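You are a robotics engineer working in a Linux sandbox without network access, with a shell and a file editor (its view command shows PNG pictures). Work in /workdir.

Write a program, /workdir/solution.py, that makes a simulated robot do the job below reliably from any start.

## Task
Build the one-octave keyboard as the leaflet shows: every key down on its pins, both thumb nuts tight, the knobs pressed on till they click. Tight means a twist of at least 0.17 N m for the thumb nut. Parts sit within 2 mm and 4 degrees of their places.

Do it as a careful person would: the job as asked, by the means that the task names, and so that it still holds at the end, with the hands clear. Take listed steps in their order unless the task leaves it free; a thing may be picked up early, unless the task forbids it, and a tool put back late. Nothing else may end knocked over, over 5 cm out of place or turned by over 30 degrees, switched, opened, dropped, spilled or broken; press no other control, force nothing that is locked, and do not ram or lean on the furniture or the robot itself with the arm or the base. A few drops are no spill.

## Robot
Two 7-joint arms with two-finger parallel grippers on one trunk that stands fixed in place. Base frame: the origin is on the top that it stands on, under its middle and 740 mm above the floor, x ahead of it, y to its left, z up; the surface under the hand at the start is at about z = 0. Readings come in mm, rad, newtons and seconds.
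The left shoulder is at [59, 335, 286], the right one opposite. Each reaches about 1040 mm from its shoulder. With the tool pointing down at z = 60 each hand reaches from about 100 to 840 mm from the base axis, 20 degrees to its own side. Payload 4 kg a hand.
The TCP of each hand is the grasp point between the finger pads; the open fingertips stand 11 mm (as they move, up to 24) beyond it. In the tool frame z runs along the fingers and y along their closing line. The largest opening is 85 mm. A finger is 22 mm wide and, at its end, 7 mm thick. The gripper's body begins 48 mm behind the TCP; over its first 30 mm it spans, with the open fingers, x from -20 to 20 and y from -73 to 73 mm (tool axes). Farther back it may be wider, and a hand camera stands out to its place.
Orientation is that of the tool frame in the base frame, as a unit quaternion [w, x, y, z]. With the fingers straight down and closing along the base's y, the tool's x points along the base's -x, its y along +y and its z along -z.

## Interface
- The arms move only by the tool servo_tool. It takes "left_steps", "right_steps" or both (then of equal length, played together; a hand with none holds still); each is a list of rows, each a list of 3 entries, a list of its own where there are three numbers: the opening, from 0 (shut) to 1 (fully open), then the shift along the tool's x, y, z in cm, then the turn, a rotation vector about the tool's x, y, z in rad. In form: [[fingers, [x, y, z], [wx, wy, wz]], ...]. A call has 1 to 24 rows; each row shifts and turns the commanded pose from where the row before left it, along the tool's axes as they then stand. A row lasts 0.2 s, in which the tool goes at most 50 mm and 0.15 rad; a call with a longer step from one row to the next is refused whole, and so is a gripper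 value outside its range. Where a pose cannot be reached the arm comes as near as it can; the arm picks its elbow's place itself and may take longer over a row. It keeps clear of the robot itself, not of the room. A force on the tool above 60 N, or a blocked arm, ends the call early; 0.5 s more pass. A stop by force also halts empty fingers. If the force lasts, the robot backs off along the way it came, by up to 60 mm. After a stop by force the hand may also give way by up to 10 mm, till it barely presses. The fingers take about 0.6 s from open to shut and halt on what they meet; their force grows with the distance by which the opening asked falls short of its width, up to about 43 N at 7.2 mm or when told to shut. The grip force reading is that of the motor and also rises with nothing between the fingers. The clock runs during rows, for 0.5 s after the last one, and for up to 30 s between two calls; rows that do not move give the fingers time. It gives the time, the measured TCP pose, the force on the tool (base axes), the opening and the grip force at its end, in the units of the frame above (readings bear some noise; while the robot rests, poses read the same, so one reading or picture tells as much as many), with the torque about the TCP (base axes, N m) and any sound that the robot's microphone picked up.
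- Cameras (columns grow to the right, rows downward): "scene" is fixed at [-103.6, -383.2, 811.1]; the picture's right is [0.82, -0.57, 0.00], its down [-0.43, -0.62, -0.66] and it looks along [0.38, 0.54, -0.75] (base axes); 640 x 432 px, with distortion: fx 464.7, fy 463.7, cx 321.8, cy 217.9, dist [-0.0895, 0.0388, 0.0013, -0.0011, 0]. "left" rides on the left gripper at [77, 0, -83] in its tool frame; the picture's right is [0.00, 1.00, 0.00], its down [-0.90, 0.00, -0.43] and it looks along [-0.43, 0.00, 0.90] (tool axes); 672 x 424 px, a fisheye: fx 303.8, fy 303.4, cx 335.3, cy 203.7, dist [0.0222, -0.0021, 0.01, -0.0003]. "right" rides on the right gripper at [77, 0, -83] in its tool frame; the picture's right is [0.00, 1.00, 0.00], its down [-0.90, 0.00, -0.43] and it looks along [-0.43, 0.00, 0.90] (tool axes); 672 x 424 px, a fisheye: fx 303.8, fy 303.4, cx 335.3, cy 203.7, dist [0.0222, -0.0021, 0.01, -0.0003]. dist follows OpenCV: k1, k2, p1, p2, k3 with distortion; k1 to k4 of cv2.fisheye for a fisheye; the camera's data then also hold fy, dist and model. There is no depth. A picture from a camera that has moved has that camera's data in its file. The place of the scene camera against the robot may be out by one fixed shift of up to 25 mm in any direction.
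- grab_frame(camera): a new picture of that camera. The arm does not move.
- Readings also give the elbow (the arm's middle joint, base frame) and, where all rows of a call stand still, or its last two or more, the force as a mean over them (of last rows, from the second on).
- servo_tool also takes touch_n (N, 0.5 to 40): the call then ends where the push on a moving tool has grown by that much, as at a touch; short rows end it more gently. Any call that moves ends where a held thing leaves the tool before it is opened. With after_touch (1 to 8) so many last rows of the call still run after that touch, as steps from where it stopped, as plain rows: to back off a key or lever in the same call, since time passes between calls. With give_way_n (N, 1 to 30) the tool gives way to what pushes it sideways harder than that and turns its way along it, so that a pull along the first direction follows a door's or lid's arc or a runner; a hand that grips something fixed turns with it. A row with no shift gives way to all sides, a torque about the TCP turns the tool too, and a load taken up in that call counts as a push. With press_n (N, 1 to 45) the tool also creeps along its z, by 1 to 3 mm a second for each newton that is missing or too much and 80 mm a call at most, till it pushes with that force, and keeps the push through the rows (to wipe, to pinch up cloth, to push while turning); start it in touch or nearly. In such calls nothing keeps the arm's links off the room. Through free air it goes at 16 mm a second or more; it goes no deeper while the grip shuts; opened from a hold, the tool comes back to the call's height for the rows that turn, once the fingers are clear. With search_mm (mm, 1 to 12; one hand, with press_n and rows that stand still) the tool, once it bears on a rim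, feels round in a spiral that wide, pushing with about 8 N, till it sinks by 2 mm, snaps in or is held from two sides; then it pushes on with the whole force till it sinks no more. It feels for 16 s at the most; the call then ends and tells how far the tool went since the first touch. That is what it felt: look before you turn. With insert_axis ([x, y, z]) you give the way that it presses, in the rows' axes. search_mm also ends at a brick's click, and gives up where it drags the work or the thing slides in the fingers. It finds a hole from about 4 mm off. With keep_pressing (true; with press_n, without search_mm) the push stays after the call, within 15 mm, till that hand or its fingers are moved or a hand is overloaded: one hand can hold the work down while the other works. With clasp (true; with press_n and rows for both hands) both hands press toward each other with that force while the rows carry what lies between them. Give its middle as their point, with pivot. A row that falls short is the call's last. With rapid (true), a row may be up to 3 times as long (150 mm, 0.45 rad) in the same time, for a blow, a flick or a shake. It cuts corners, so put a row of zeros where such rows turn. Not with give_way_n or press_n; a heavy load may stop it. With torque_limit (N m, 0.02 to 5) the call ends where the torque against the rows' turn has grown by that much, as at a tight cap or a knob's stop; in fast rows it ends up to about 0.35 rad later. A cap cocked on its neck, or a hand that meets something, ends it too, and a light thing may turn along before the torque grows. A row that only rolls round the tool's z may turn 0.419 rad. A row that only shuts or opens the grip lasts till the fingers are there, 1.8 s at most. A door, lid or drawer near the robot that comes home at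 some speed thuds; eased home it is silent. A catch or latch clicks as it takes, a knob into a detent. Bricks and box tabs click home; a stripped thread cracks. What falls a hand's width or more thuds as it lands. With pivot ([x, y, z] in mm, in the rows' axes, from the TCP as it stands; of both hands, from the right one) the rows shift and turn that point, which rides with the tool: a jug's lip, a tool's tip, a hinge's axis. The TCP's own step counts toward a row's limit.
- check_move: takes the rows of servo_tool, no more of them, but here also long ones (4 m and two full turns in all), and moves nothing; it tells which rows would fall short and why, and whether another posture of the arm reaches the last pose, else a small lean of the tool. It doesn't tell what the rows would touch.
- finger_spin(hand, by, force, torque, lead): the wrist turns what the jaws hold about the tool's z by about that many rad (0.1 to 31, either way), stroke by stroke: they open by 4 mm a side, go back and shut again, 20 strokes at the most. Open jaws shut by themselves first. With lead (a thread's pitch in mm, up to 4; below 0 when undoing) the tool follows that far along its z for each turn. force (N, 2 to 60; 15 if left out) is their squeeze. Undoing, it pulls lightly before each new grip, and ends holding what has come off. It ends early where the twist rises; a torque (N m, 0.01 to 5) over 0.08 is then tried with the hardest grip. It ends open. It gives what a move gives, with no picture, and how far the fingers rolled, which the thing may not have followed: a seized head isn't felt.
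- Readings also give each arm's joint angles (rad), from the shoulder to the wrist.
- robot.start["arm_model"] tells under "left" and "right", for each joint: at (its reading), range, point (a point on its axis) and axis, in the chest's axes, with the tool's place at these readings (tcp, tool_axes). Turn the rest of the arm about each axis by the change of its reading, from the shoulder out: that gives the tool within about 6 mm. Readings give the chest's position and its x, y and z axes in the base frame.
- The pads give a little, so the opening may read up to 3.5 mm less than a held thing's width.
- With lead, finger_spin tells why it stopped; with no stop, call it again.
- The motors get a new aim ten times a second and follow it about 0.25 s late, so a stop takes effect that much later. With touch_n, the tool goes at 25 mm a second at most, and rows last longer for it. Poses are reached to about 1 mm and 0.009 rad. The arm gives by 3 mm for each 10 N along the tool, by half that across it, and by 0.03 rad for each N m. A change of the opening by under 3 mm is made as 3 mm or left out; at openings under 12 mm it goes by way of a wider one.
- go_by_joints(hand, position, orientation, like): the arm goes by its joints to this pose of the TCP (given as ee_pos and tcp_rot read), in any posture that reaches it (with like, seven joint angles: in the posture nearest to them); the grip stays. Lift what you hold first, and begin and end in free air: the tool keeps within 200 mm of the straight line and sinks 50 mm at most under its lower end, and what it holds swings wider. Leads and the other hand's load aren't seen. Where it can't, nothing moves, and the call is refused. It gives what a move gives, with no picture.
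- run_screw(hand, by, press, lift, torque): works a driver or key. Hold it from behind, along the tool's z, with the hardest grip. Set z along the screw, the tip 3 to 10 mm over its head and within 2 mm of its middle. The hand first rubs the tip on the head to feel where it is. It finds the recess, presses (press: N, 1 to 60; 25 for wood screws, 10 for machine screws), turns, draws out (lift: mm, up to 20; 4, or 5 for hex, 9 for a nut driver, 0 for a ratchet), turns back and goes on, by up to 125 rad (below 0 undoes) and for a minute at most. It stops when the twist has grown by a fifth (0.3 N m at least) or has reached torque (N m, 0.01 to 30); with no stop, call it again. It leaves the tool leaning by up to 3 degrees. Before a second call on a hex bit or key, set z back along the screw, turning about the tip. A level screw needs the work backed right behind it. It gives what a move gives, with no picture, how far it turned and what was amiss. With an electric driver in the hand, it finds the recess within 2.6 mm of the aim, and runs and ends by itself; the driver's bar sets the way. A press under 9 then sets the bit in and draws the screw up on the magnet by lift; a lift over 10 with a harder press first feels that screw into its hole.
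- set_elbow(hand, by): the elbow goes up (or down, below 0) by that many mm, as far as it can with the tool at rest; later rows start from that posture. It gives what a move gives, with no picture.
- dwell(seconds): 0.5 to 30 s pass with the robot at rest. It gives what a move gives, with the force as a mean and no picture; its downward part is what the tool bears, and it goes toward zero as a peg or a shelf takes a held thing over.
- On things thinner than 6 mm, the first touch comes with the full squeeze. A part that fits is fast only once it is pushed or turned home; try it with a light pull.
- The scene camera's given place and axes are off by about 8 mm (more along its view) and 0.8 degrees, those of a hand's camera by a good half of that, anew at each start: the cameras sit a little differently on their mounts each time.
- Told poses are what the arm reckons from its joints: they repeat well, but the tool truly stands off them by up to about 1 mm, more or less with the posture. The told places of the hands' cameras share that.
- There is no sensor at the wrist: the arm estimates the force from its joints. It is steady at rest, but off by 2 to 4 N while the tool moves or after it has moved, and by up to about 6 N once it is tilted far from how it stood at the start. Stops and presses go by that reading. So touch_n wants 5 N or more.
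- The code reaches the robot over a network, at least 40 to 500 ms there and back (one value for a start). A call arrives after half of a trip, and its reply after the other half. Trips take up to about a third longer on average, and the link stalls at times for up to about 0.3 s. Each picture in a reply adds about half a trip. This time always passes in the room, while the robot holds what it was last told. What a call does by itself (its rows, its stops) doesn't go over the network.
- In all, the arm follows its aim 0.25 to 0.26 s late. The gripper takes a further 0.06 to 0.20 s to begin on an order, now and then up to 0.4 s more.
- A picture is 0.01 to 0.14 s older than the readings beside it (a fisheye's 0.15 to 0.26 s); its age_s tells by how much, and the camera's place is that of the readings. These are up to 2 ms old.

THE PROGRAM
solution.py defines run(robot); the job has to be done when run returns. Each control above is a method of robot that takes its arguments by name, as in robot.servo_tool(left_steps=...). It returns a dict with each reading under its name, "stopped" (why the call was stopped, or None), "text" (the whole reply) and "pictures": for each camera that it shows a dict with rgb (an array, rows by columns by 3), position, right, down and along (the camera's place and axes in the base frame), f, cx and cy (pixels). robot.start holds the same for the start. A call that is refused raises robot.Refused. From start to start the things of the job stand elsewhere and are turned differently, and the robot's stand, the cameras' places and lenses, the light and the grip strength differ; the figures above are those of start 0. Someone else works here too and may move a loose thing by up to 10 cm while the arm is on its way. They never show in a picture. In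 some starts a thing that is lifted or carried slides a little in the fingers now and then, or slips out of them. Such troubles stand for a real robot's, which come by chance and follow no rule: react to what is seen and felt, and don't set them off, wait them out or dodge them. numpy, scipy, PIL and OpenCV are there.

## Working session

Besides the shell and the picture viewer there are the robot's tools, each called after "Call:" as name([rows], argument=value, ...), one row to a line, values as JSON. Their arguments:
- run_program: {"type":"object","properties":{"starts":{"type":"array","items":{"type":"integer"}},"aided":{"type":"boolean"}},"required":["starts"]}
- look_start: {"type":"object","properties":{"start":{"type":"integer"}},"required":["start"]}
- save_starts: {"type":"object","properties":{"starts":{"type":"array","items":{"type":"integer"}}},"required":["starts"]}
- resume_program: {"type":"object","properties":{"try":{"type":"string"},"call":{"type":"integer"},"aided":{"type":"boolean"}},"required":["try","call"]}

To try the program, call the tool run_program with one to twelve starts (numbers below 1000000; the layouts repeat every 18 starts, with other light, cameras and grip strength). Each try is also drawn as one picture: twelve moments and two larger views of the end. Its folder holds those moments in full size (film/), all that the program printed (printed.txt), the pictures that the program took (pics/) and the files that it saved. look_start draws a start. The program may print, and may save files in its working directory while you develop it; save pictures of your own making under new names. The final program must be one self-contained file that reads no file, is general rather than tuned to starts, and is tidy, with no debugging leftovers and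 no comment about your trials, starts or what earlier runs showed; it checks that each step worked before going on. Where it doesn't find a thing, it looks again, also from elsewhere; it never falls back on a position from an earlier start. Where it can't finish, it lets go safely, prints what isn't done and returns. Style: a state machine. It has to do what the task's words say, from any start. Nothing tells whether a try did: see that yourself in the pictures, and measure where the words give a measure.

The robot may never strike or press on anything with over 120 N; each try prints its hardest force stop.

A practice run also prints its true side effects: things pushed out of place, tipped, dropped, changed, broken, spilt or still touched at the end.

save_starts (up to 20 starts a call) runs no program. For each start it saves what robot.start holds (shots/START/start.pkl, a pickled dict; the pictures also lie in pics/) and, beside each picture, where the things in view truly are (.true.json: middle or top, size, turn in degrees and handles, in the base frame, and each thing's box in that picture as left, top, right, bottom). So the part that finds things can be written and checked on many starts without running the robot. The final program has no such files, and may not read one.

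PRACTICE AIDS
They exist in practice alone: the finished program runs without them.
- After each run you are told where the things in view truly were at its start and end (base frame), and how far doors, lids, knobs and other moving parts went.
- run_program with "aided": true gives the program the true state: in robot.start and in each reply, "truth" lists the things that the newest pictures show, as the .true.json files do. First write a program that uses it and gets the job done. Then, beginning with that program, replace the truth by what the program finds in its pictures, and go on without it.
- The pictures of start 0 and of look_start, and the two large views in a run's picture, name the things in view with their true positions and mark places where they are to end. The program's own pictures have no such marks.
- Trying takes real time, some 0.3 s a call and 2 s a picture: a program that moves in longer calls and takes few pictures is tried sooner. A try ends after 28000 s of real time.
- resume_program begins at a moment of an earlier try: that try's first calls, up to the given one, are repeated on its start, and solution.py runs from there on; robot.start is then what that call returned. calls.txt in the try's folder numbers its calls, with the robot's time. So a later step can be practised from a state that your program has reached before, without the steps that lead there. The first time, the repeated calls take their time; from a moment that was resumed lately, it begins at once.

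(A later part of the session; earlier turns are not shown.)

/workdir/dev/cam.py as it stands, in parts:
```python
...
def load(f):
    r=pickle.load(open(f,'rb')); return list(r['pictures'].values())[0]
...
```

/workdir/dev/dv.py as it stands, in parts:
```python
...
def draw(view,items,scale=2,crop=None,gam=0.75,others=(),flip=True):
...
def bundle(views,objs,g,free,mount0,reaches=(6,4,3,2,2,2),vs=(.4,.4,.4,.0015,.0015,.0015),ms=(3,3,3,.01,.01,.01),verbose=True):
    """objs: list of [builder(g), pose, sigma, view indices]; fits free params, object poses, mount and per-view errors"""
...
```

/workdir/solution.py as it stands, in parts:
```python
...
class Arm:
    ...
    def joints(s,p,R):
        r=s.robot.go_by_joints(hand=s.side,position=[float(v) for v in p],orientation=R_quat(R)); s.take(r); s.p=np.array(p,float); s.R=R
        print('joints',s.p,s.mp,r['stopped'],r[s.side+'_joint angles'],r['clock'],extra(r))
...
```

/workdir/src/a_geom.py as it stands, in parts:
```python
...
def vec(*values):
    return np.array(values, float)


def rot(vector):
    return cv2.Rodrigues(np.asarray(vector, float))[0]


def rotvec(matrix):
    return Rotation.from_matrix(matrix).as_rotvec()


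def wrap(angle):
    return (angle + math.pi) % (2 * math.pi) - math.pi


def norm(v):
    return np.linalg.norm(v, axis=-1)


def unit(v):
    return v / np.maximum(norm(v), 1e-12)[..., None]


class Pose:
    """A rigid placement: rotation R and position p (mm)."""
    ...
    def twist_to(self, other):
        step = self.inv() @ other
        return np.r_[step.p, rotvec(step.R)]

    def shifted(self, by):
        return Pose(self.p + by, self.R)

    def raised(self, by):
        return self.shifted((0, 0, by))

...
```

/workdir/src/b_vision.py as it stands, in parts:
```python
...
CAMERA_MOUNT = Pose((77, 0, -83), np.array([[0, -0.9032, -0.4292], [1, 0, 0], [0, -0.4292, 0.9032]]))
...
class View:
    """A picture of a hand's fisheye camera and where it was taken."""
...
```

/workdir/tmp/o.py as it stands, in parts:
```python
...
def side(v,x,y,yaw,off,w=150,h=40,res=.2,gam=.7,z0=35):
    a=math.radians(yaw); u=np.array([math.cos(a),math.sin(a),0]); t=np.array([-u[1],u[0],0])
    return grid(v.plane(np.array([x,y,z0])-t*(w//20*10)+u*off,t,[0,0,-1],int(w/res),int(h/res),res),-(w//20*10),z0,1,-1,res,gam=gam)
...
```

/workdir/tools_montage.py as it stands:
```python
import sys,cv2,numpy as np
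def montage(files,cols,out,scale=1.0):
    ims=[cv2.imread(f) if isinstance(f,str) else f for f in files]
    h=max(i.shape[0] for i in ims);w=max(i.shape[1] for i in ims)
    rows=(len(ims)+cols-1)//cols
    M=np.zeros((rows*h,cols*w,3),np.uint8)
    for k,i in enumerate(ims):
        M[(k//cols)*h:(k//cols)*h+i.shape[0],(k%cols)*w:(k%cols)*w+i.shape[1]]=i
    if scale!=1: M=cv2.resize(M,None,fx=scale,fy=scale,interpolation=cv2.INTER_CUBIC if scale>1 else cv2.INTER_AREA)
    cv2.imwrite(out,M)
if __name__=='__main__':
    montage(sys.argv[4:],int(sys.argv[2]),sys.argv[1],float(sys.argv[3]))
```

View /workdir/tmp/a.png

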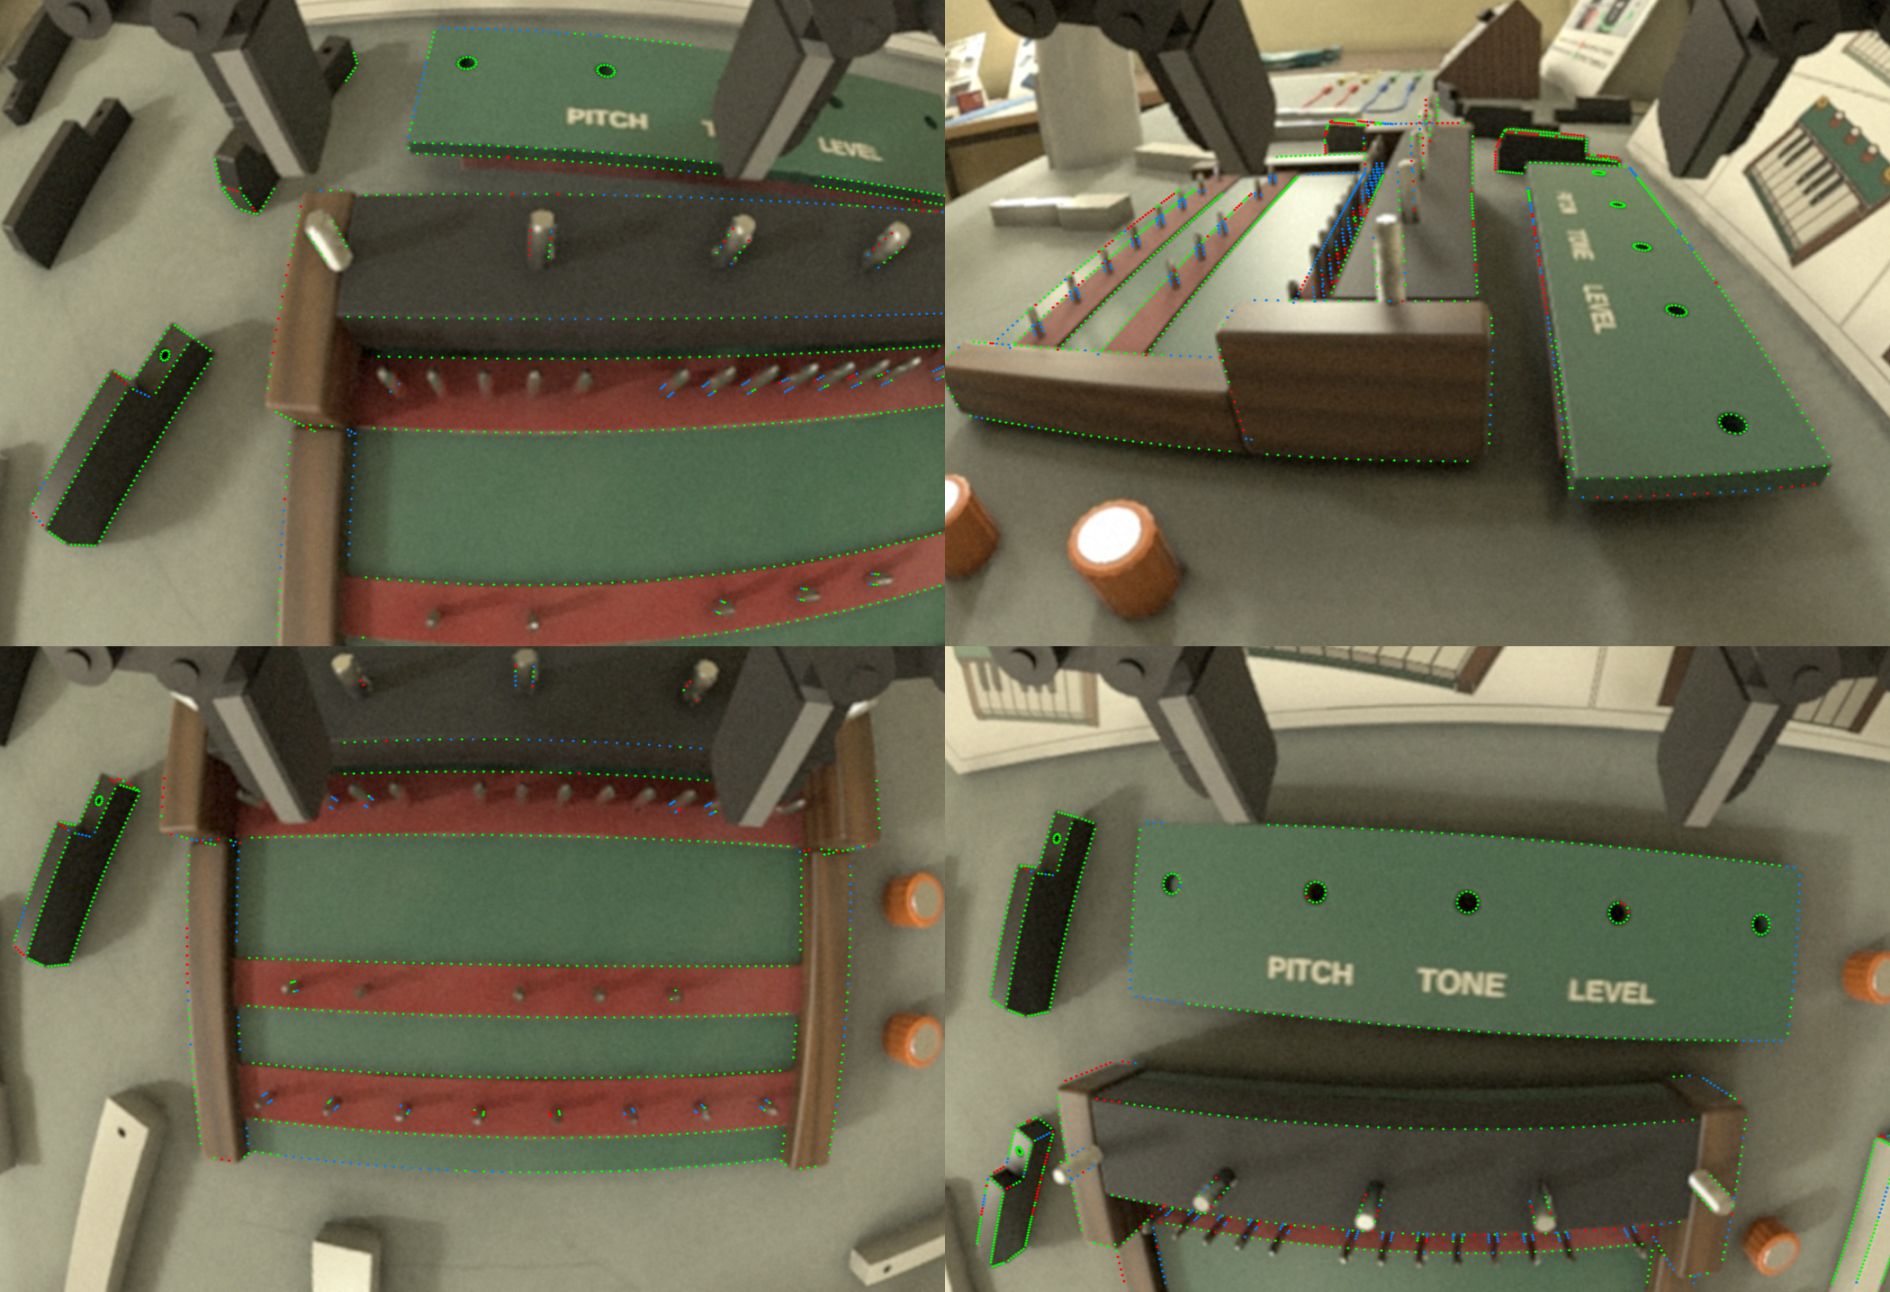

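```bash
cd /workdir
cat > dev/arm0.py <<'E'

# ---------------------------------------------------------------- arms (first version)
import pickle, time
FINGERS_DOWN = np.diag([-1.0, 1.0, -1.0])
LOG = []


def hand_pose(x, y, z, yaw=0.0, pitch=0.0):
    return Pose((x, y, z), rot((0, 0, yaw)) @ rot((0, -pitch, 0)) @ FINGERS_DOWN)


def heading(tool):
    return math.atan2(-tool.R[0, 1], tool.R[1, 1])


def extra(r):
    return [l for l in r['text'].split('\n') if not l.startswith(('left_', 'right_', 'chest', 'clock', 'truth', 'left joints allow', 'right joints allow'))]


class Arm:
    def __init__(self, robot, side):
        self.robot, self.side = robot, side
        self.sign = 1 if side == "left" else -1
        self.shoulder = vec(60, 330 * self.sign)
        self.read(robot.start)
        self.aim = self.tool
        self.opening = 1.0
        self.mount = CAMERA_MOUNT
        self.yaw = self.azimuth(self.aim.p) + self.sign * (math.pi - self.joints[6])
        self.yaw += wrap(heading(self.aim) - self.yaw)
        self.n = 0

    def read(self, reply):
        w, x, y, z = reply[self.side + "_tcp_rot"]
        self.tool = Pose(reply[self.side + "_ee_pos"], Rotation.from_quat((x, y, z, w)).as_matrix())
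        self.gap = reply[self.side + "_finger_gap"]
        self.force = np.array(reply[self.side + "_contact_force"])
        self.joints = reply[self.side + "_joint angles"]
        self.reply = reply
        LOG.append((self.side, self.tool.p, self.tool.R, self.joints, reply[self.side + "_elbow"]))

    def azimuth(self, p):
        return math.atan2(p[1] - self.shoulder[1], p[0] - self.shoulder[0])

    def wound(self, pose):
        middle = self.azimuth(pose.p) + self.sign * 2.9
        return middle + wrap(heading(pose) - middle)

    def line(self, a, b, turn=None, step=48, spin=0.145):
        turn = wrap(heading(b) - heading(a)) if turn is None else turn
        rest = rotvec((rot((0, 0, turn)) @ a.R).T @ b.R)
        count = max(1, math.ceil(max(norm(b.p - a.p) / step, math.hypot(turn, norm(rest)) * 1.02 / spin)))
        return [Pose(a.p + (b.p - a.p) * t, rot((0, 0, turn * t)) @ a.R @ rot(rest * t)) for t in np.arange(1, count + 1) / count]

    def rows(self, path, start=None):
        out, at = [], start or self.aim
        for pose in path:
            t = at.twist_to(pose)
            out.append([float(self.opening), (t[:3] / 10).tolist(), t[3:].tolist()])
            at = pose
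        return out

    def run(self, path, tag='', **options):
        for i in range(0, len(path), 24):
            part = path[i:i + 24]
            t0 = time.time()
            before = self.aim
            reply = self.robot.servo_tool(**{self.side + "_steps": self.rows(part)}, **options)
            self.read(reply)
            self.aim = part[-1]
            bad = reply["stopped"] or "out of reach" in reply["text"] or "press_n" in options
            if reply["stopped"] and "row's line" in reply["stopped"]:
                way = unit(part[-1].p - before.p)
                self.aim = Pose(before.p + way * (way @ (self.tool.p - before.p)), part[-1].R)
            elif bad:
                self.aim = self.tool
            self.yaw += sum(wrap(heading(b) - heading(a)) for a, b in zip([before] + part, part))
            self.yaw += wrap(heading(self.aim) - self.yaw)
            self.show(tag, part[-1], t0)
            if bad:
                return False
        return True

    def show(self, tag, want, t0):
        r = self.reply
        print('%s %s t=%.1f (%.1f) at %s yaw %.2f err %s %s F %s T %s gap %.1f/%.0f %s' % (self.side[0], tag, r['clock'], time.time() - t0, self.tool.p, self.yaw, np.round(self.tool.p - want.p, 1), np.round(want.twist_to(self.tool)[3:] * 1e3), self.force, r[self.side + '_wrist_torque'], self.gap, r[self.side + '_grip_force'], extra(r) or ''))

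    def go(self, goal, still=1, gap=None, step=48, check=True, tag='go', **options):
        if gap is not None:
            self.opening = gap / 85.0
        turn = self.wound(goal) - self.yaw if norm(goal.p - self.aim.p) > 30 or abs(wrap(heading(goal) - self.yaw)) > 0.3 else None
        path = self.line(self.aim, goal, turn, step)
        if check and (turn is not None):
            k = math.ceil(len(path) / 20)
            r = self.robot.check_move(**{self.side + "_steps": self.rows(path[::-1][::k][::-1])})
            if self.n < 1 or 'short' in r['text']: print('check', goal.p, {a: b for a, b in r.items() if a not in ('truth',)})
            self.n += 1
            if 'short by' in r['text']:
                return False
        return self.run(path + [goal] * still, tag, **options)

    def look(self, name):
        pic = self.robot.grab_frame(camera=self.side)["pictures"][self.side]
        pickle.dump(dict(pic=pic, p=self.tool.p, R=self.tool.R, gap=self.gap, side=self.side), open(name + '.pkl', 'wb'))
        return View(pic, self.tool, self.mount, self.gap)

    def eye_at(self, x, y, z, yaw=0.0, pitch=0.0):
        pose = hand_pose(0, 0, 0, yaw, pitch)
        return pose.shifted(vec(x, y, z) - pose(CAMERA_MOUNT.p))
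E
cat > dev/survey3.py <<'E'

def run(robot):
    arms = [Arm(robot, s) for s in ('left', 'right')]
    case = [t for t in robot.start['truth'] if t['name'] == 'keyboard case'][0]
    cx, cy = case['centre'][:2]
    for a in arms:
        a.go(a.aim.raised(max(0, 310 - a.aim.p[2])), still=0)
        if a.go(a.eye_at(340, a.sign * 380, 420, 0 if a.sign * a.yaw < 2 else 0, -0.25), still=2): a.look(a.side[0] + 's0')
    for a in arms:
        s = a.sign
        if a.go(a.eye_at(520, s * 330, 400, s * 1.57, -0.3), still=2): a.look(a.side[0] + 's1')
        if a.go(a.eye_at(330, s * 40, 400, 0, -0.25), still=2): a.look(a.side[0] + 's2')
        az = a.azimuth((cx, cy))
        for i, (rel, h) in enumerate(((1.0, 230), (2.6, 190), (4.2, 230))):
            yaw = az + s * rel
            if a.go(a.eye_at(cx - 40 * math.cos(yaw), cy - 40 * math.sin(yaw), h, yaw, 0), still=2): a.look(a.side[0] + 'c%d' % i)
        a.go(hand_pose(330, s * 380, 310, s * 2.0), still=0)
    pickle.dump(LOG, open('log.pkl', 'wb'))
E
cat src/a_geom.py src/b_vision.py dev/arm0.py dev/survey3.py > solution.py
```

```text
(no output)
```

Call:
run_program(starts=[0,1,2], aided=true)

```text
start 0: the program ran to its end; ended at 46 s after 43 calls; force stops 0; side effects: none; picture: runs/004_start0/film.png
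truly, at the start (base frame, mm): keyboard case middle [330.0, 80.0, 30.0], turned -90.0 degrees; white piano key middle [313.0, -132.0, 8.0], turned -95.0 degrees; white piano key middle [148.0, 150.0, 8.0], turned 83.0 degrees; white piano key middle [252.0, 407.0, 8.0], turned -103.0 degrees; white piano key middle [340.0, -255.0, 8.0], turned -88.0 degrees; white piano key middle [191.0, -133.0, 8.0], turned 8.0 degrees; white piano key middle [268.0, 335.0, 8.0], turned -95.0 degrees; white piano key middle [337.0, -195.0, 8.0], turned -87.0 degrees; white piano key middle [197.0, 259.0, 8.0], turned -117.0 degrees; black piano key middle [539.0, 406.0, 14.0], turned 96.0 degrees; black piano key middle [347.0, 256.0, 14.0], turned -118.0 degrees; black piano key middle [473.0, 219.0, 14.0], turned -109.0 degrees; black piano key middle [451.0, 325.0, 14.0], turned -102.0 degrees; black piano key middle [397.0, 460.0, 14.0], turned -166.0 degrees; top panel middle [468.0, 55.0, 16.0], turned -94.0 degrees; thumb nut middle [436.0, -260.0, 7.0], turned 3.0 degrees
truly, at the end (base frame, mm): keyboard case middle [330.0, 80.0, 30.0], turned -90.0 degrees; white piano key middle [313.0, -132.0, 8.0], turned -95.0 degrees; white piano key middle [148.0, 150.0, 8.0], turned 83.0 degrees; white piano key middle [252.0, 407.0, 8.0], turned -103.0 degrees; white piano key middle [340.0, -255.0, 8.0], turned -88.0 degrees; white piano key middle [191.0, -133.0, 8.0], turned 8.0 degrees; white piano key middle [268.0, 335.0, 8.0], turned -95.0 degrees; white piano key middle [337.0, -195.0, 8.0], turned -87.0 degrees; white piano key middle [197.0, 259.0, 8.0], turned -117.0 degrees; black piano key middle [539.0, 406.0, 14.0], turned 96.0 degrees; black piano key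 middle [347.0, 256.0, 14.0], turned -118.0 degrees; black piano key middle [473.0, 219.0, 14.0], turned -109.0 degrees; black piano key middle [451.0, 325.0, 14.0], turned -102.0 degrees; black piano key middle [397.0, 460.0, 14.0], turned -166.0 degrees; top panel middle [468.0, 55.0, 16.0], turned -94.0 degrees; thumb nut middle [436.0, -260.0, 7.0], turned 3.0 degrees
check [417.9 191.1 310. ] {'stopped': None, 'text': 'every row is in reach', 'every row is in reach': '', 'pictures': {}}
l go t=0.9 (1.0) at [417.8 190.9 310.1] yaw -0.00 err [-0.1 -0.2  0.1] [-0. -2. -2.] F [-0.4  0.5 -1.5] T [0.14, -0.1, 0.02] gap 85.2/0 
l go t=2.8 (2.1) at [393.2 380.  320.2] yaw 0.00 err [-0.9  0.  -0.3] [ 2. -1.  0.] F [-0.7 -0.7 -1. ] T [0.24, -0.14, -0.12] gap 85.2/0 
r go t=3.7 (1.0) at [ 444.6 -118.9  329.4] yaw -0.00 err [ 0.1  0.1 -0.2] [0. 0. 0.] F [ 0.2  0.  -0.3] T [0.0, -0.02, 0.0] gap 85.2/0 
check [ 394.07172785 -380.          320.53016414] {'stopped': None, 'text': 'every row is in reach', 'every row is in reach': '', 'pictures': {}}
r go t=6.1 (2.6) at [ 394.1 -379.8  320.9] yaw -0.00 err [0.  0.2 0.4] [-3. -1. -4.] F [ 1.6  1.2 -0.3] T [-0.04, 0.26, -0.03] gap 85.2/0 
l go t=9.7 (3.5) at [519.8 378.9 298. ] yaw 1.57 err [-0.2 -0.1  0. ] [-2. -2. -3.] F [-0.3 -0.3 -0.3] T [0.14, -0.05, -0.04] gap 85.2/0 
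l go t=13.3 (3.5) at [384.   39.8 300.8] yaw 0.00 err [-0.1 -0.2  0.3] [-4.  5. -0.] F [ 0.3  0.2 -1.5] T [0.05, 0.13, -0.03] gap 85.2/0 
l go t=15.4 (2.5) at [365.2  89.4 147.2] yaw 0.25 err [-0.6  0.1  0.2] [-2. -0.  2.] F [ 0.2 -0.7 -0.8] T [0.19, 0.04, -0.02] gap 85.2/0 
l go t=19.0 (4.5) at [319.5 115.5 107.8] yaw 1.85 err [-0.2 -0.   0.8] [-0.  3. -2.] F [ 0.4 -0.2 -0.1] T [0.26, -0.05, 0.05] gap 85.2/0 
l go t=22.6 (3.9) at [294.1  68.8 147.3] yaw 3.45 err [-0.7  0.1  0.3] [-2.  2. -2.] F [-1.5 -0.1  0.5] T [-0.03, -0.17, 0.03] gap 85.2/0 
l go t=25.8 (3.2) at [328.7 380.4 310.3] yaw 2.00 err [-1.3  0.4  0.3] [ 2. -1.  2.] F [-0.3 -0.1 -0.9] T [0.14, -0.01, -0.02] gap 85.2/0 
r go t=29.2 (4.0) at [ 520.  -379.4  297.8] yaw -1.57 err [-0.  -0.4 -0.2] [ 0. -2. -2.] F [ 0.5  0.6 -0.7] T [-0.12, -0.08, -0.11] gap 85.2/0 
r go t=32.9 (4.1) at [384.3 -39.6 300.3] yaw 0.00 err [ 0.2  0.4 -0.2] [ 3. -1.  4.] F [ 0.9  0.  -0.2] T [0.12, 0.03, -0.09] gap 85.2/0 
r go t=35.1 (2.5) at [366.5  80.  147. ] yaw -0.01 err [-0.5  0.4  0. ] [ 0.  8. -4.] F [0.4 0.9 0. ] T [0.0, -0.08, -0.29] gap 85.2/0 
r go t=38.7 (2.7) at [328.5  42.8 107.8] yaw -1.61 err [ 0.  -0.2  0.8] [ 3. -0. -7.] F [-1.3  0.5  0. ] T [-0.07, -0.25, -0.19] gap 85.2/0 
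r go t=42.3 (3.2) at [293.   83.1 146.9] yaw -3.21 err [-0.1  0.5 -0.1] [ 4. -2. -2.] F [2.4 1.5 0.6] T [-0.25, 0.41, -0.18] gap 85.2/0 
r go t=45.7 (2.8) at [ 329.8 -380.5  309.7] yaw -2.00 err [-0.2 -0.5 -0.3] [2. 1. 1.] F [2.3 0.3 0.8] T [0.09, 0.19, 0.0] gap 85.2/0

start 1: the program ran to its end; ended at 59 s after 44 calls; force stops 0; side effects: none; picture: runs/004_start1/film.png
truly, at the start (base frame, mm): keyboard case middle [330.0, 80.0, 30.0], turned -90.0 degrees; white piano key middle [388.0, -84.0, 8.0], turned 115.0 degrees; white piano key middle [160.0, 211.0, 8.0], turned 92.0 degrees; white piano key middle [159.0, 400.0, 8.0], turned -97.0 degrees; white piano key middle [269.0, -238.0, 8.0], turned -94.0 degrees; white piano key middle [148.0, -6.0, 8.0], turned -71.0 degrees; white piano key middle [317.0, 350.0, 8.0], turned -84.0 degrees; white piano key middle [180.0, -158.0, 8.0], turned -92.0 degrees; white piano key middle [232.0, 270.0, 8.0], turned -83.0 degrees; black piano key middle [591.0, 359.0, 14.0], turned -106.0 degrees; black piano key middle [448.0, 253.0, 14.0], turned 76.0 degrees; black piano key middle [579.0, 429.0, 14.0], turned 63.0 degrees; black piano key middle [400.0, 448.0, 14.0], turned -151.0 degrees; black piano key middle [475.0, 352.0, 14.0], turned -157.0 degrees; top panel middle [487.0, 82.0, 16.0], turned -91.0 degrees; thumb nut middle [593.0, -215.0, 7.0], turned 10.0 degrees
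truly, at the end (base frame, mm): keyboard case middle [330.0, 80.0, 30.0], turned -90.0 degrees; white piano key middle [388.0, -84.0, 8.0], turned 115.0 degrees; white piano key middle [160.0, 211.0, 8.0], turned 92.0 degrees; white piano key middle [159.0, 400.0, 8.0], turned -97.0 degrees; white piano key middle [269.0, -238.0, 8.0], turned -94.0 degrees; white piano key middle [148.0, -6.0, 8.0], turned -71.0 degrees; white piano key middle [317.0, 350.0, 8.0], turned -84.0 degrees; white piano key middle [180.0, -158.0, 8.0], turned -92.0 degrees; white piano key middle [232.0, 270.0, 8.0], turned -83.0 degrees; black piano key middle [591.0, 359.0, 14.0], turned -106.0 degrees; black piano key middle [448.0, 253.0, 14.0], turned 76.0 degrees; black piano key middle [579.0, 429.0, 14.0], turned 63.0 degrees; black piano key middle [400.0, 448.0, 14.0], turned -151.0 degrees; black piano key middle [475.0, 352.0, 14.0], turned -157.0 degrees; top panel middle [487.0, 82.0, 16.0], turned -91.0 degrees; thumb nut middle [593.0, -215.0, 7.0], turned 10.0 degrees
'pictures': {}}
l go t=1.2 (1.4) at [558.8 493.9 310.7] yaw 6.28 err [-0.5  0.5  0.7] [-2. -2. -0.] F [ 0.   0.6 -0.8] T [0.14, 0.08, 0.01] gap 85.3/0 
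l go t=6.8 (5.9) at [470.4 433.2 316.1] yaw 2.93 err [-0.8  0.3  0.5] [4. 5. 5.] F [ 1.3  1.4 -1.5] T [-0.09, 0.13, 0.01] gap 85.3/0 
l go t=12.2 (6.5) at [393.8 379.7 320. ] yaw 0.00 err [-0.3 -0.3 -0.5] [ 2. -3. -4.] F [1.  0.5 0.5] T [0.15, -0.04, 0.06] gap 85.3/0 
r go t=13.3 (1.0) at [ 448.1 -103.2  310.4] yaw -0.00 err [-0.4 -0.4  0.4] [0. 0. 0.] F [-0.2  1.1  1.1] T [-0.2, -0.06, 0.05] gap 85.3/0 
check [ 394.07172785 -380.          320.53016414] {'stopped': None, 'text': 'every row is in reach', 'every row is in reach': '', 'pictures': {}}
r go t=15.8 (2.1) at [ 394.1 -380.3  321.1] yaw 0.00 err [ 0.  -0.3  0.6] [-2. -1. -2.] F [0.5 1.6 0.5] T [-0.18, -0.04, 0.3] gap 85.3/0 
l go t=19.7 (3.9) at [519.4 378.9 298.5] yaw 1.57 err [-0.6 -0.1  0.5] [ 4. -3.  1.] F [-0.8 -0.1 -1.5] T [0.11, -0.12, 0.05] gap 85.3/0 
l go t=23.6 (3.5) at [383.4  39.5 301. ] yaw 0.00 err [-0.7 -0.5  0.5] [4. 1. 2.] F [-1.6 -0.7  0.1] T [0.25, -0.29, -0.01] gap 85.3/0 
l go t=25.8 (2.4) at [365.   89.3 147.9] yaw 0.25 err [-0.8  0.   0.9] [ 2. -2.  4.] F [-1.   1.5 -0.6] T [-0.07, -0.19, 0.14] gap 85.3/0 
l go t=29.7 (3.0) at [319.2 115.1 107.9] yaw 1.85 err [-0.5 -0.4  0.9] [-2.  1.  1.] F [-0.2  1.  -0.2] T [-0.1, -0.01, 0.14] gap 85.3/0 
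l go t=33.5 (4.3) at [294.5  68.5 147. ] yaw 3.45 err [-0.3 -0.2  0. ] [-4.  1.  2.] F [ 1.   1.3 -0.3] T [-0.09, 0.08, 0.09] gap 85.3/0 
l go t=36.9 (3.4) at [329.3 380.4 309.8] yaw 2.00 err [-0.7  0.4 -0.2] [ 2.  6. -1.] F [ 0.8  1.1 -1.2] T [-0.04, 0.03, 0.09] gap 85.3/0 
r go t=40.6 (3.4) at [ 520.3 -379.2  297.7] yaw -1.57 err [ 0.3 -0.2 -0.3] [-0.  1.  1.] F [ 0.1 -0.1  0.2] T [-0.19, 0.04, 0.18] gap 85.3/0 
r go t=44.5 (2.8) at [383.7 -39.5 300.5] yaw 0.00 err [-0.4  0.5 -0. ] [-0.  3.  4.] F [-0.7  0.6  0.6] T [-0.14, -0.21, 0.06] gap 85.3/0 
r go t=46.9 (2.2) at [367.  80. 147.] yaw -0.01 err [0.  0.4 0. ] [-4.  2. -4.] F [ 0.   1.1 -0.2] T [-0.33, 0.02, 0.07] gap 85.3/0 
r go t=50.9 (3.1) at [328.   43.2 107.8] yaw -1.61 err [-0.5  0.2  0.8] [ 3.  3. -1.] F [ 0.3  1.  -1. ] T [-0.14, -0.05, 0.12] gap 85.3/0 
r go t=54.8 (2.5) at [292.2  82.2 147.4] yaw -3.21 err [-0.9 -0.4  0.4] [-2.  2.  0.] F [1.  1.8 0. ] T [-0.36, 0.15, 0.13] gap 85.3/0 
r go t=58.9 (3.1) at [ 330.4 -379.8  310.7] yaw -2.00 err [0.4 0.2 0.7] [ 1. -2. -0.] F [ 0.7  0.8 -0.4] T [-0.26, 0.06, 0.02] gap 85.3/0

start 2: the program ran to its end; ended at 42 s after 36 calls; force stops 0; side effects: none; picture: runs/004_start2/film.png
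truly, at the start (base frame, mm): keyboard case middle [212.0, -410.0, 30.0], turned 94.0 degrees; white piano key middle [378.0, -482.0, 8.0], turned -164.0 degrees; white piano key middle [311.0, -250.0, 8.0], turned -74.0 degrees; white piano key middle [144.0, -161.0, 8.0], turned 120.0 degrees; white piano key middle [332.0, -718.0, 8.0], turned -113.0 degrees; white piano key middle [303.0, -592.0, 8.0], turned -89.0 degrees; white piano key middle [304.0, -189.0, 8.0], turned -91.0 degrees; white piano key middle [143.0, -683.0, 8.0], turned 175.0 degrees; white piano key middle [375.0, -60.0, 8.0], turned -5.0 degrees; black piano key middle [374.0, -347.0, 14.0], turned -69.0 degrees; black piano key middle [448.0, -234.0, 14.0], turned -80.0 degrees; black piano key middle [439.0, -151.0, 14.0], turned -86.0 degrees; black piano key middle [501.0, -43.0, 14.0], turned -170.0 degrees; black piano key middle [451.0, -117.0, 14.0], turned -93.0 degrees; top panel middle [482.0, -406.0, 16.0], turned -92.0 degrees; thumb nut middle [610.0, -719.0, 7.0], turned 116.0 degrees
truly, at the end (base frame, mm): keyboard case middle [212.0, -410.0, 30.0], turned 94.0 degrees; white piano key middle [378.0, -482.0, 8.0], turned -164.0 degrees; white piano key middle [311.0, -250.0, 8.0], turned -74.0 degrees; white piano key middle [144.0, -161.0, 8.0], turned 120.0 degrees; white piano key middle [332.0, -718.0, 8.0], turned -113.0 degrees; white piano key middle [303.0, -592.0, 8.0], turned -89.0 degrees; white piano key middle [304.0, -189.0, 8.0], turned -91.0 degrees; white piano key middle [143.0, -683.0, 8.0], turned 175.0 degrees; white piano key middle [375.0, -60.0, 8.0], turned -5.0 degrees; black piano key middle [374.0, -347.0, 14.0], turned -69.0 degrees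; black piano key middle [448.0, -234.0, 14.0], turned -80.0 degrees; black piano key middle [439.0, -151.0, 14.0], turned -86.0 degrees; black piano key middle [501.0, -43.0, 14.0], turned -170.0 degrees; black piano key middle [451.0, -117.0, 14.0], turned -93.0 degrees; top panel middle [482.0, -406.0, 16.0], turned -92.0 degrees; thumb nut middle [610.0, -719.0, 7.0], turned 116.0 degrees
ut the base axes)', 'left hand would fall short': 'row 11 (row 11: the arm would meet the other arm; short by 28.0 mm and 0.07 rad; no clear posture reaches the last pose from here; it does with the tool turned by [-0.244, 0.087, 0.0] rad about the base axes)', 'pictures': {}}
check [ 176.76141652 -398.71983005  147.        ] {'stopped': None, 'text': 'left hand would fall short: row 17, 18, 19, 20 (row 17: the arm would meet the other arm; short by 7.0 mm and 0.035 rad; no clear posture reaches the last pose from here; it does with the tool turned by [-0.506, 0.157, 0.0] rad about the base axes)', 'left hand would fall short': 'row 17, 18, 19, 20 (row 17: the arm would meet the other arm; short by 7.0 mm and 0.035 rad; no clear posture reaches the last pose from here; it does with the tool turned by [-0.506, 0.157, 0.0] rad about the base axes)', 'pictures': {}}
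l go t=17.9 (3.4) at [330.4 380.2 310.4] yaw 2.00 err [0.4 0.2 0.4] [-2.  4.  0.] F [ 1.2  1.  -0.2] T [-0.32, 0.14, 0.03] gap 85.1/0 
r go t=21.3 (3.4) at [ 519.8 -379.1  297.8] yaw -1.57 err [-0.2 -0.1 -0.2] [1. 2. 2.] F [-2.2  0.5  0.8] T [-0.22, -0.13, -0.12] gap 85.1/0 
r go t=25.6 (5.3) at [383.4 -41.8 300.3] yaw 0.00 err [-0.7 -1.8 -0.2] [-6. -1. -1.] F [-0.3 -0.5  2.3] T [0.02, -0.15, 0.03] gap 85.1/0 
r go t=28.9 (2.9) at [ 214.7 -447.   147.5] yaw -1.48 err [-0.5 -0.1  0.5] [-3. -0. -3.] F [-0.8 -0.3  0.8] T [0.02, -0.09, -0.02] gap 85.1/0 
check [ 175.06033229 -412.11209606  107.        ] {'stopped': None, 'text': 'right hand would fall short: row 5, 6, 7, 8, 9, 10, 11, 12 (row 5: joint 4 at its end (1 is at the shoulder); short by 4.0 mm and 0.105 rad; no clear posture reaches the last pose from here; it does with the tool turned by [0.262, 0.017, 0.0] rad about the base axes)', 'right hand would fall short': 'row 5, 6, 7, 8, 9, 10, 11, 12 (row 5: joint 4 at its end (1 is at the shoulder); short by 4.0 mm and 0.105 rad; no clear posture reaches the last pose from here; it does with the tool turned by [0.262, 0.017, 0.0] rad about the base axes)', 'pictures': {}}
r go t=36.9 (8.2) at [ 212.6 -373.7  149.4] yaw -4.68 err [ 1.6 -0.7  2.4] [-3. -0. -0.] F [ 0.1 -0.2  0.9] T [-0.01, -0.05, -0.02] gap 85.1/0 
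r go t=37.8 (1.7) at [ 212.5 -373.6  149.3] yaw -4.68 err [ 1.5 -0.6  2.3] [-1. -1. -0.] F [ 0.2 -0.2  0.9] T [-0.03, -0.02, -0.02] gap 85.1/0 
r go t=42.3 (5.1) at [ 330.9 -380.4  311. ] yaw -2.00 err [ 0.9 -0.4  1. ] [ 3.  2. -9.] F [-2.1 -0.2  0.7] T [-0.03, -0.29, -0.1] gap 85.1/0
```

```bash
cd /workdir; ls runs; cat runs/*_start2/printed.txt | cut -c1-420
```

```text
002_start0
003_start0
004_start0
004_start1
004_start2
l go t=0.8 (1.0) at [373.2 -44.7 353.5] yaw -0.00 err [-0.1  0.   0.1] [0. 0. 0.] F [0. 0. 0.] T [0.0, 0.0, 0.0] gap 85.1/0 
check [394.07172785 380.         320.53016414] {'stopped': None, 'text': 'every row is in reach', 'every row is in reach': '', 'pictures': {}}
l go t=4.1 (3.8) at [394.3 380.4 320.5] yaw -0.00 err [ 0.2  0.4 -0. ] [-1. -6.  6.] F [1.5 0.3 0.3] T [-0.09, 0.03, 0.0] gap 85.1/0 
check [ 498.7 -335.4  310. ] {'stopped': None, 'text': 'every row is in reach', 'every row is in reach': '', 'pictures': {}}
r go t=5.2 (1.1) at [ 498.3 -335.6  310.9] yaw -0.00 err [-0.4 -0.2  0.9] [-0. -2. -0.] F [ 0.3 -0.1  0.6] T [-0.08, 0.11, -0.13] gap 85.1/0 
r go t=6.8 (1.7) at [ 394.4 -380.1  320.7] yaw 0.00 err [ 0.3 -0.1  0.2] [ 0. -1.  0.] F [0.  0.7 1.4] T [-0.01, -0.07, -0.07] gap 85.1/0 
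l go t=10.4 (2.9) at [520.1 378.9 297.9] yaw 1.57 err [ 0.1 -0.1 -0.1] [3. 1. 1.] F [0.1 0.6 0.3] T [-0.29, 0.01, 0.04] gap 85.1/0 
l go t=13.9 (2.9) at [384.   39.5 300.7] yaw -0.00 err [-0.1 -0.5  0.2] [-0.  3.  2.] F [ 0.2  2.5 -0.2] T [-0.38, -0.02, 0.13] gap 85.1/0 
check [ 246.52002354 -423.31795686  147.        ] {'stopped': None, 'text': 'left hand would fall short: row 10, 11 (row 10: joint 4 at its end (1 is at the shoulder); short by 46.0 mm and 0.035 rad; no clear posture reaches the last pose from here; it does with the tool turned by [-0.489, 0.192, 0.0] rad about the base axes)', 'left hand would fall short': 'row 10, 11 (row 10: joint 4 at its end (1 is at the shoulde
check [ 224.30430992 -375.10581772  107.        ] {'stopped': None, 'text': 'left hand would fall short: row 11 (row 11: the arm would meet the other arm; short by 28.0 mm and 0.07 rad; no clear posture reaches the last pose from here; it does with the tool turned by [-0.244, 0.087, 0.0] rad about the base axes)', 'left hand would fall short': 'row 11 (row 11: the arm would meet the other arm; short by 28.0 mm and 0.
check [ 176.76141652 -398.71983005  147.        ] {'stopped': None, 'text': 'left hand would fall short: row 17, 18, 19, 20 (row 17: the arm would meet the other arm; short by 7.0 mm and 0.035 rad; no clear posture reaches the last pose from here; it does with the tool turned by [-0.506, 0.157, 0.0] rad about the base axes)', 'left hand would fall short': 'row 17, 18, 19, 20 (row 17: the arm would meet the other arm;
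l go t=17.9 (3.4) at [330.4 380.2 310.4] yaw 2.00 err [0.4 0.2 0.4] [-2.  4.  0.] F [ 1.2  1.  -0.2] T [-0.32, 0.14, 0.03] gap 85.1/0 
r go t=21.3 (3.4) at [ 519.8 -379.1  297.8] yaw -1.57 err [-0.2 -0.1 -0.2] [1. 2. 2.] F [-2.2  0.5  0.8] T [-0.22, -0.13, -0.12] gap 85.1/0 
r go t=25.6 (5.3) at [383.4 -41.8 300.3] yaw 0.00 err [-0.7 -1.8 -0.2] [-6. -1. -1.] F [-0.3 -0.5  2.3] T [0.02, -0.15, 0.03] gap 85.1/0 
r go t=28.9 (2.9) at [ 214.7 -447.   147.5] yaw -1.48 err [-0.5 -0.1  0.5] [-3. -0. -3.] F [-0.8 -0.3  0.8] T [0.02, -0.09, -0.02] gap 85.1/0 
check [ 175.06033229 -412.11209606  107.        ] {'stopped': None, 'text': 'right hand would fall short: row 5, 6, 7, 8, 9, 10, 11, 12 (row 5: joint 4 at its end (1 is at the shoulder); short by 4.0 mm and 0.105 rad; no clear posture reaches the last pose from here; it does with the tool turned by [0.262, 0.017, 0.0] rad about the base axes)', 'right hand would fall short': 'row 5, 6, 7, 8, 9, 10, 11, 12 (row 5: joi
r go t=36.9 (8.2) at [ 212.6 -373.7  149.4] yaw -4.68 err [ 1.6 -0.7  2.4] [-3. -0. -0.] F [ 0.1 -0.2  0.9] T [-0.01, -0.05, -0.02] gap 85.1/0 
r go t=37.8 (1.7) at [ 212.5 -373.6  149.3] yaw -4.68 err [ 1.5 -0.6  2.3] [-1. -1. -0.] F [ 0.2 -0.2  0.9] T [-0.03, -0.02, -0.02] gap 85.1/0 
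r go t=42.3 (5.1) at [ 330.9 -380.4  311. ] yaw -2.00 err [ 0.9 -0.4  1. ] [ 3.  2. -9.] F [-2.1 -0.2  0.7] T [-0.03, -0.29, -0.1] gap 85.1/0 
```

```bash
cd /workdir; cat >> dev/dv.py <<'E'
def view_of(f,mount=None):
    d=pickle.load(open(f if f.startswith('/') else '/workdir/runs/'+f+'.pkl','rb'))
    return View(d['pic'],Pose(d['p'],d['R']),mount or CAMERA_MOUNT,d['gap'])
E
python3 - <<'E'
import cv2,sys
sys.path.insert(0,'/workdir')
from tools_montage import montage
montage([cv2.imread(f)[::-1,::-1] for s in (1,2) for f in sorted(__import__('glob').glob(f'/workdir/runs/004_start{s}/pics/*_left.png'))[1:4]+[sorted(__import__('glob').glob(f'/workdir/runs/004_start{s}/pics/*_right.png'))[i] for i in (1,2,3)]],3,'/workdir/tmp/a.png',0.95)
E
```

```text
(no output)
```

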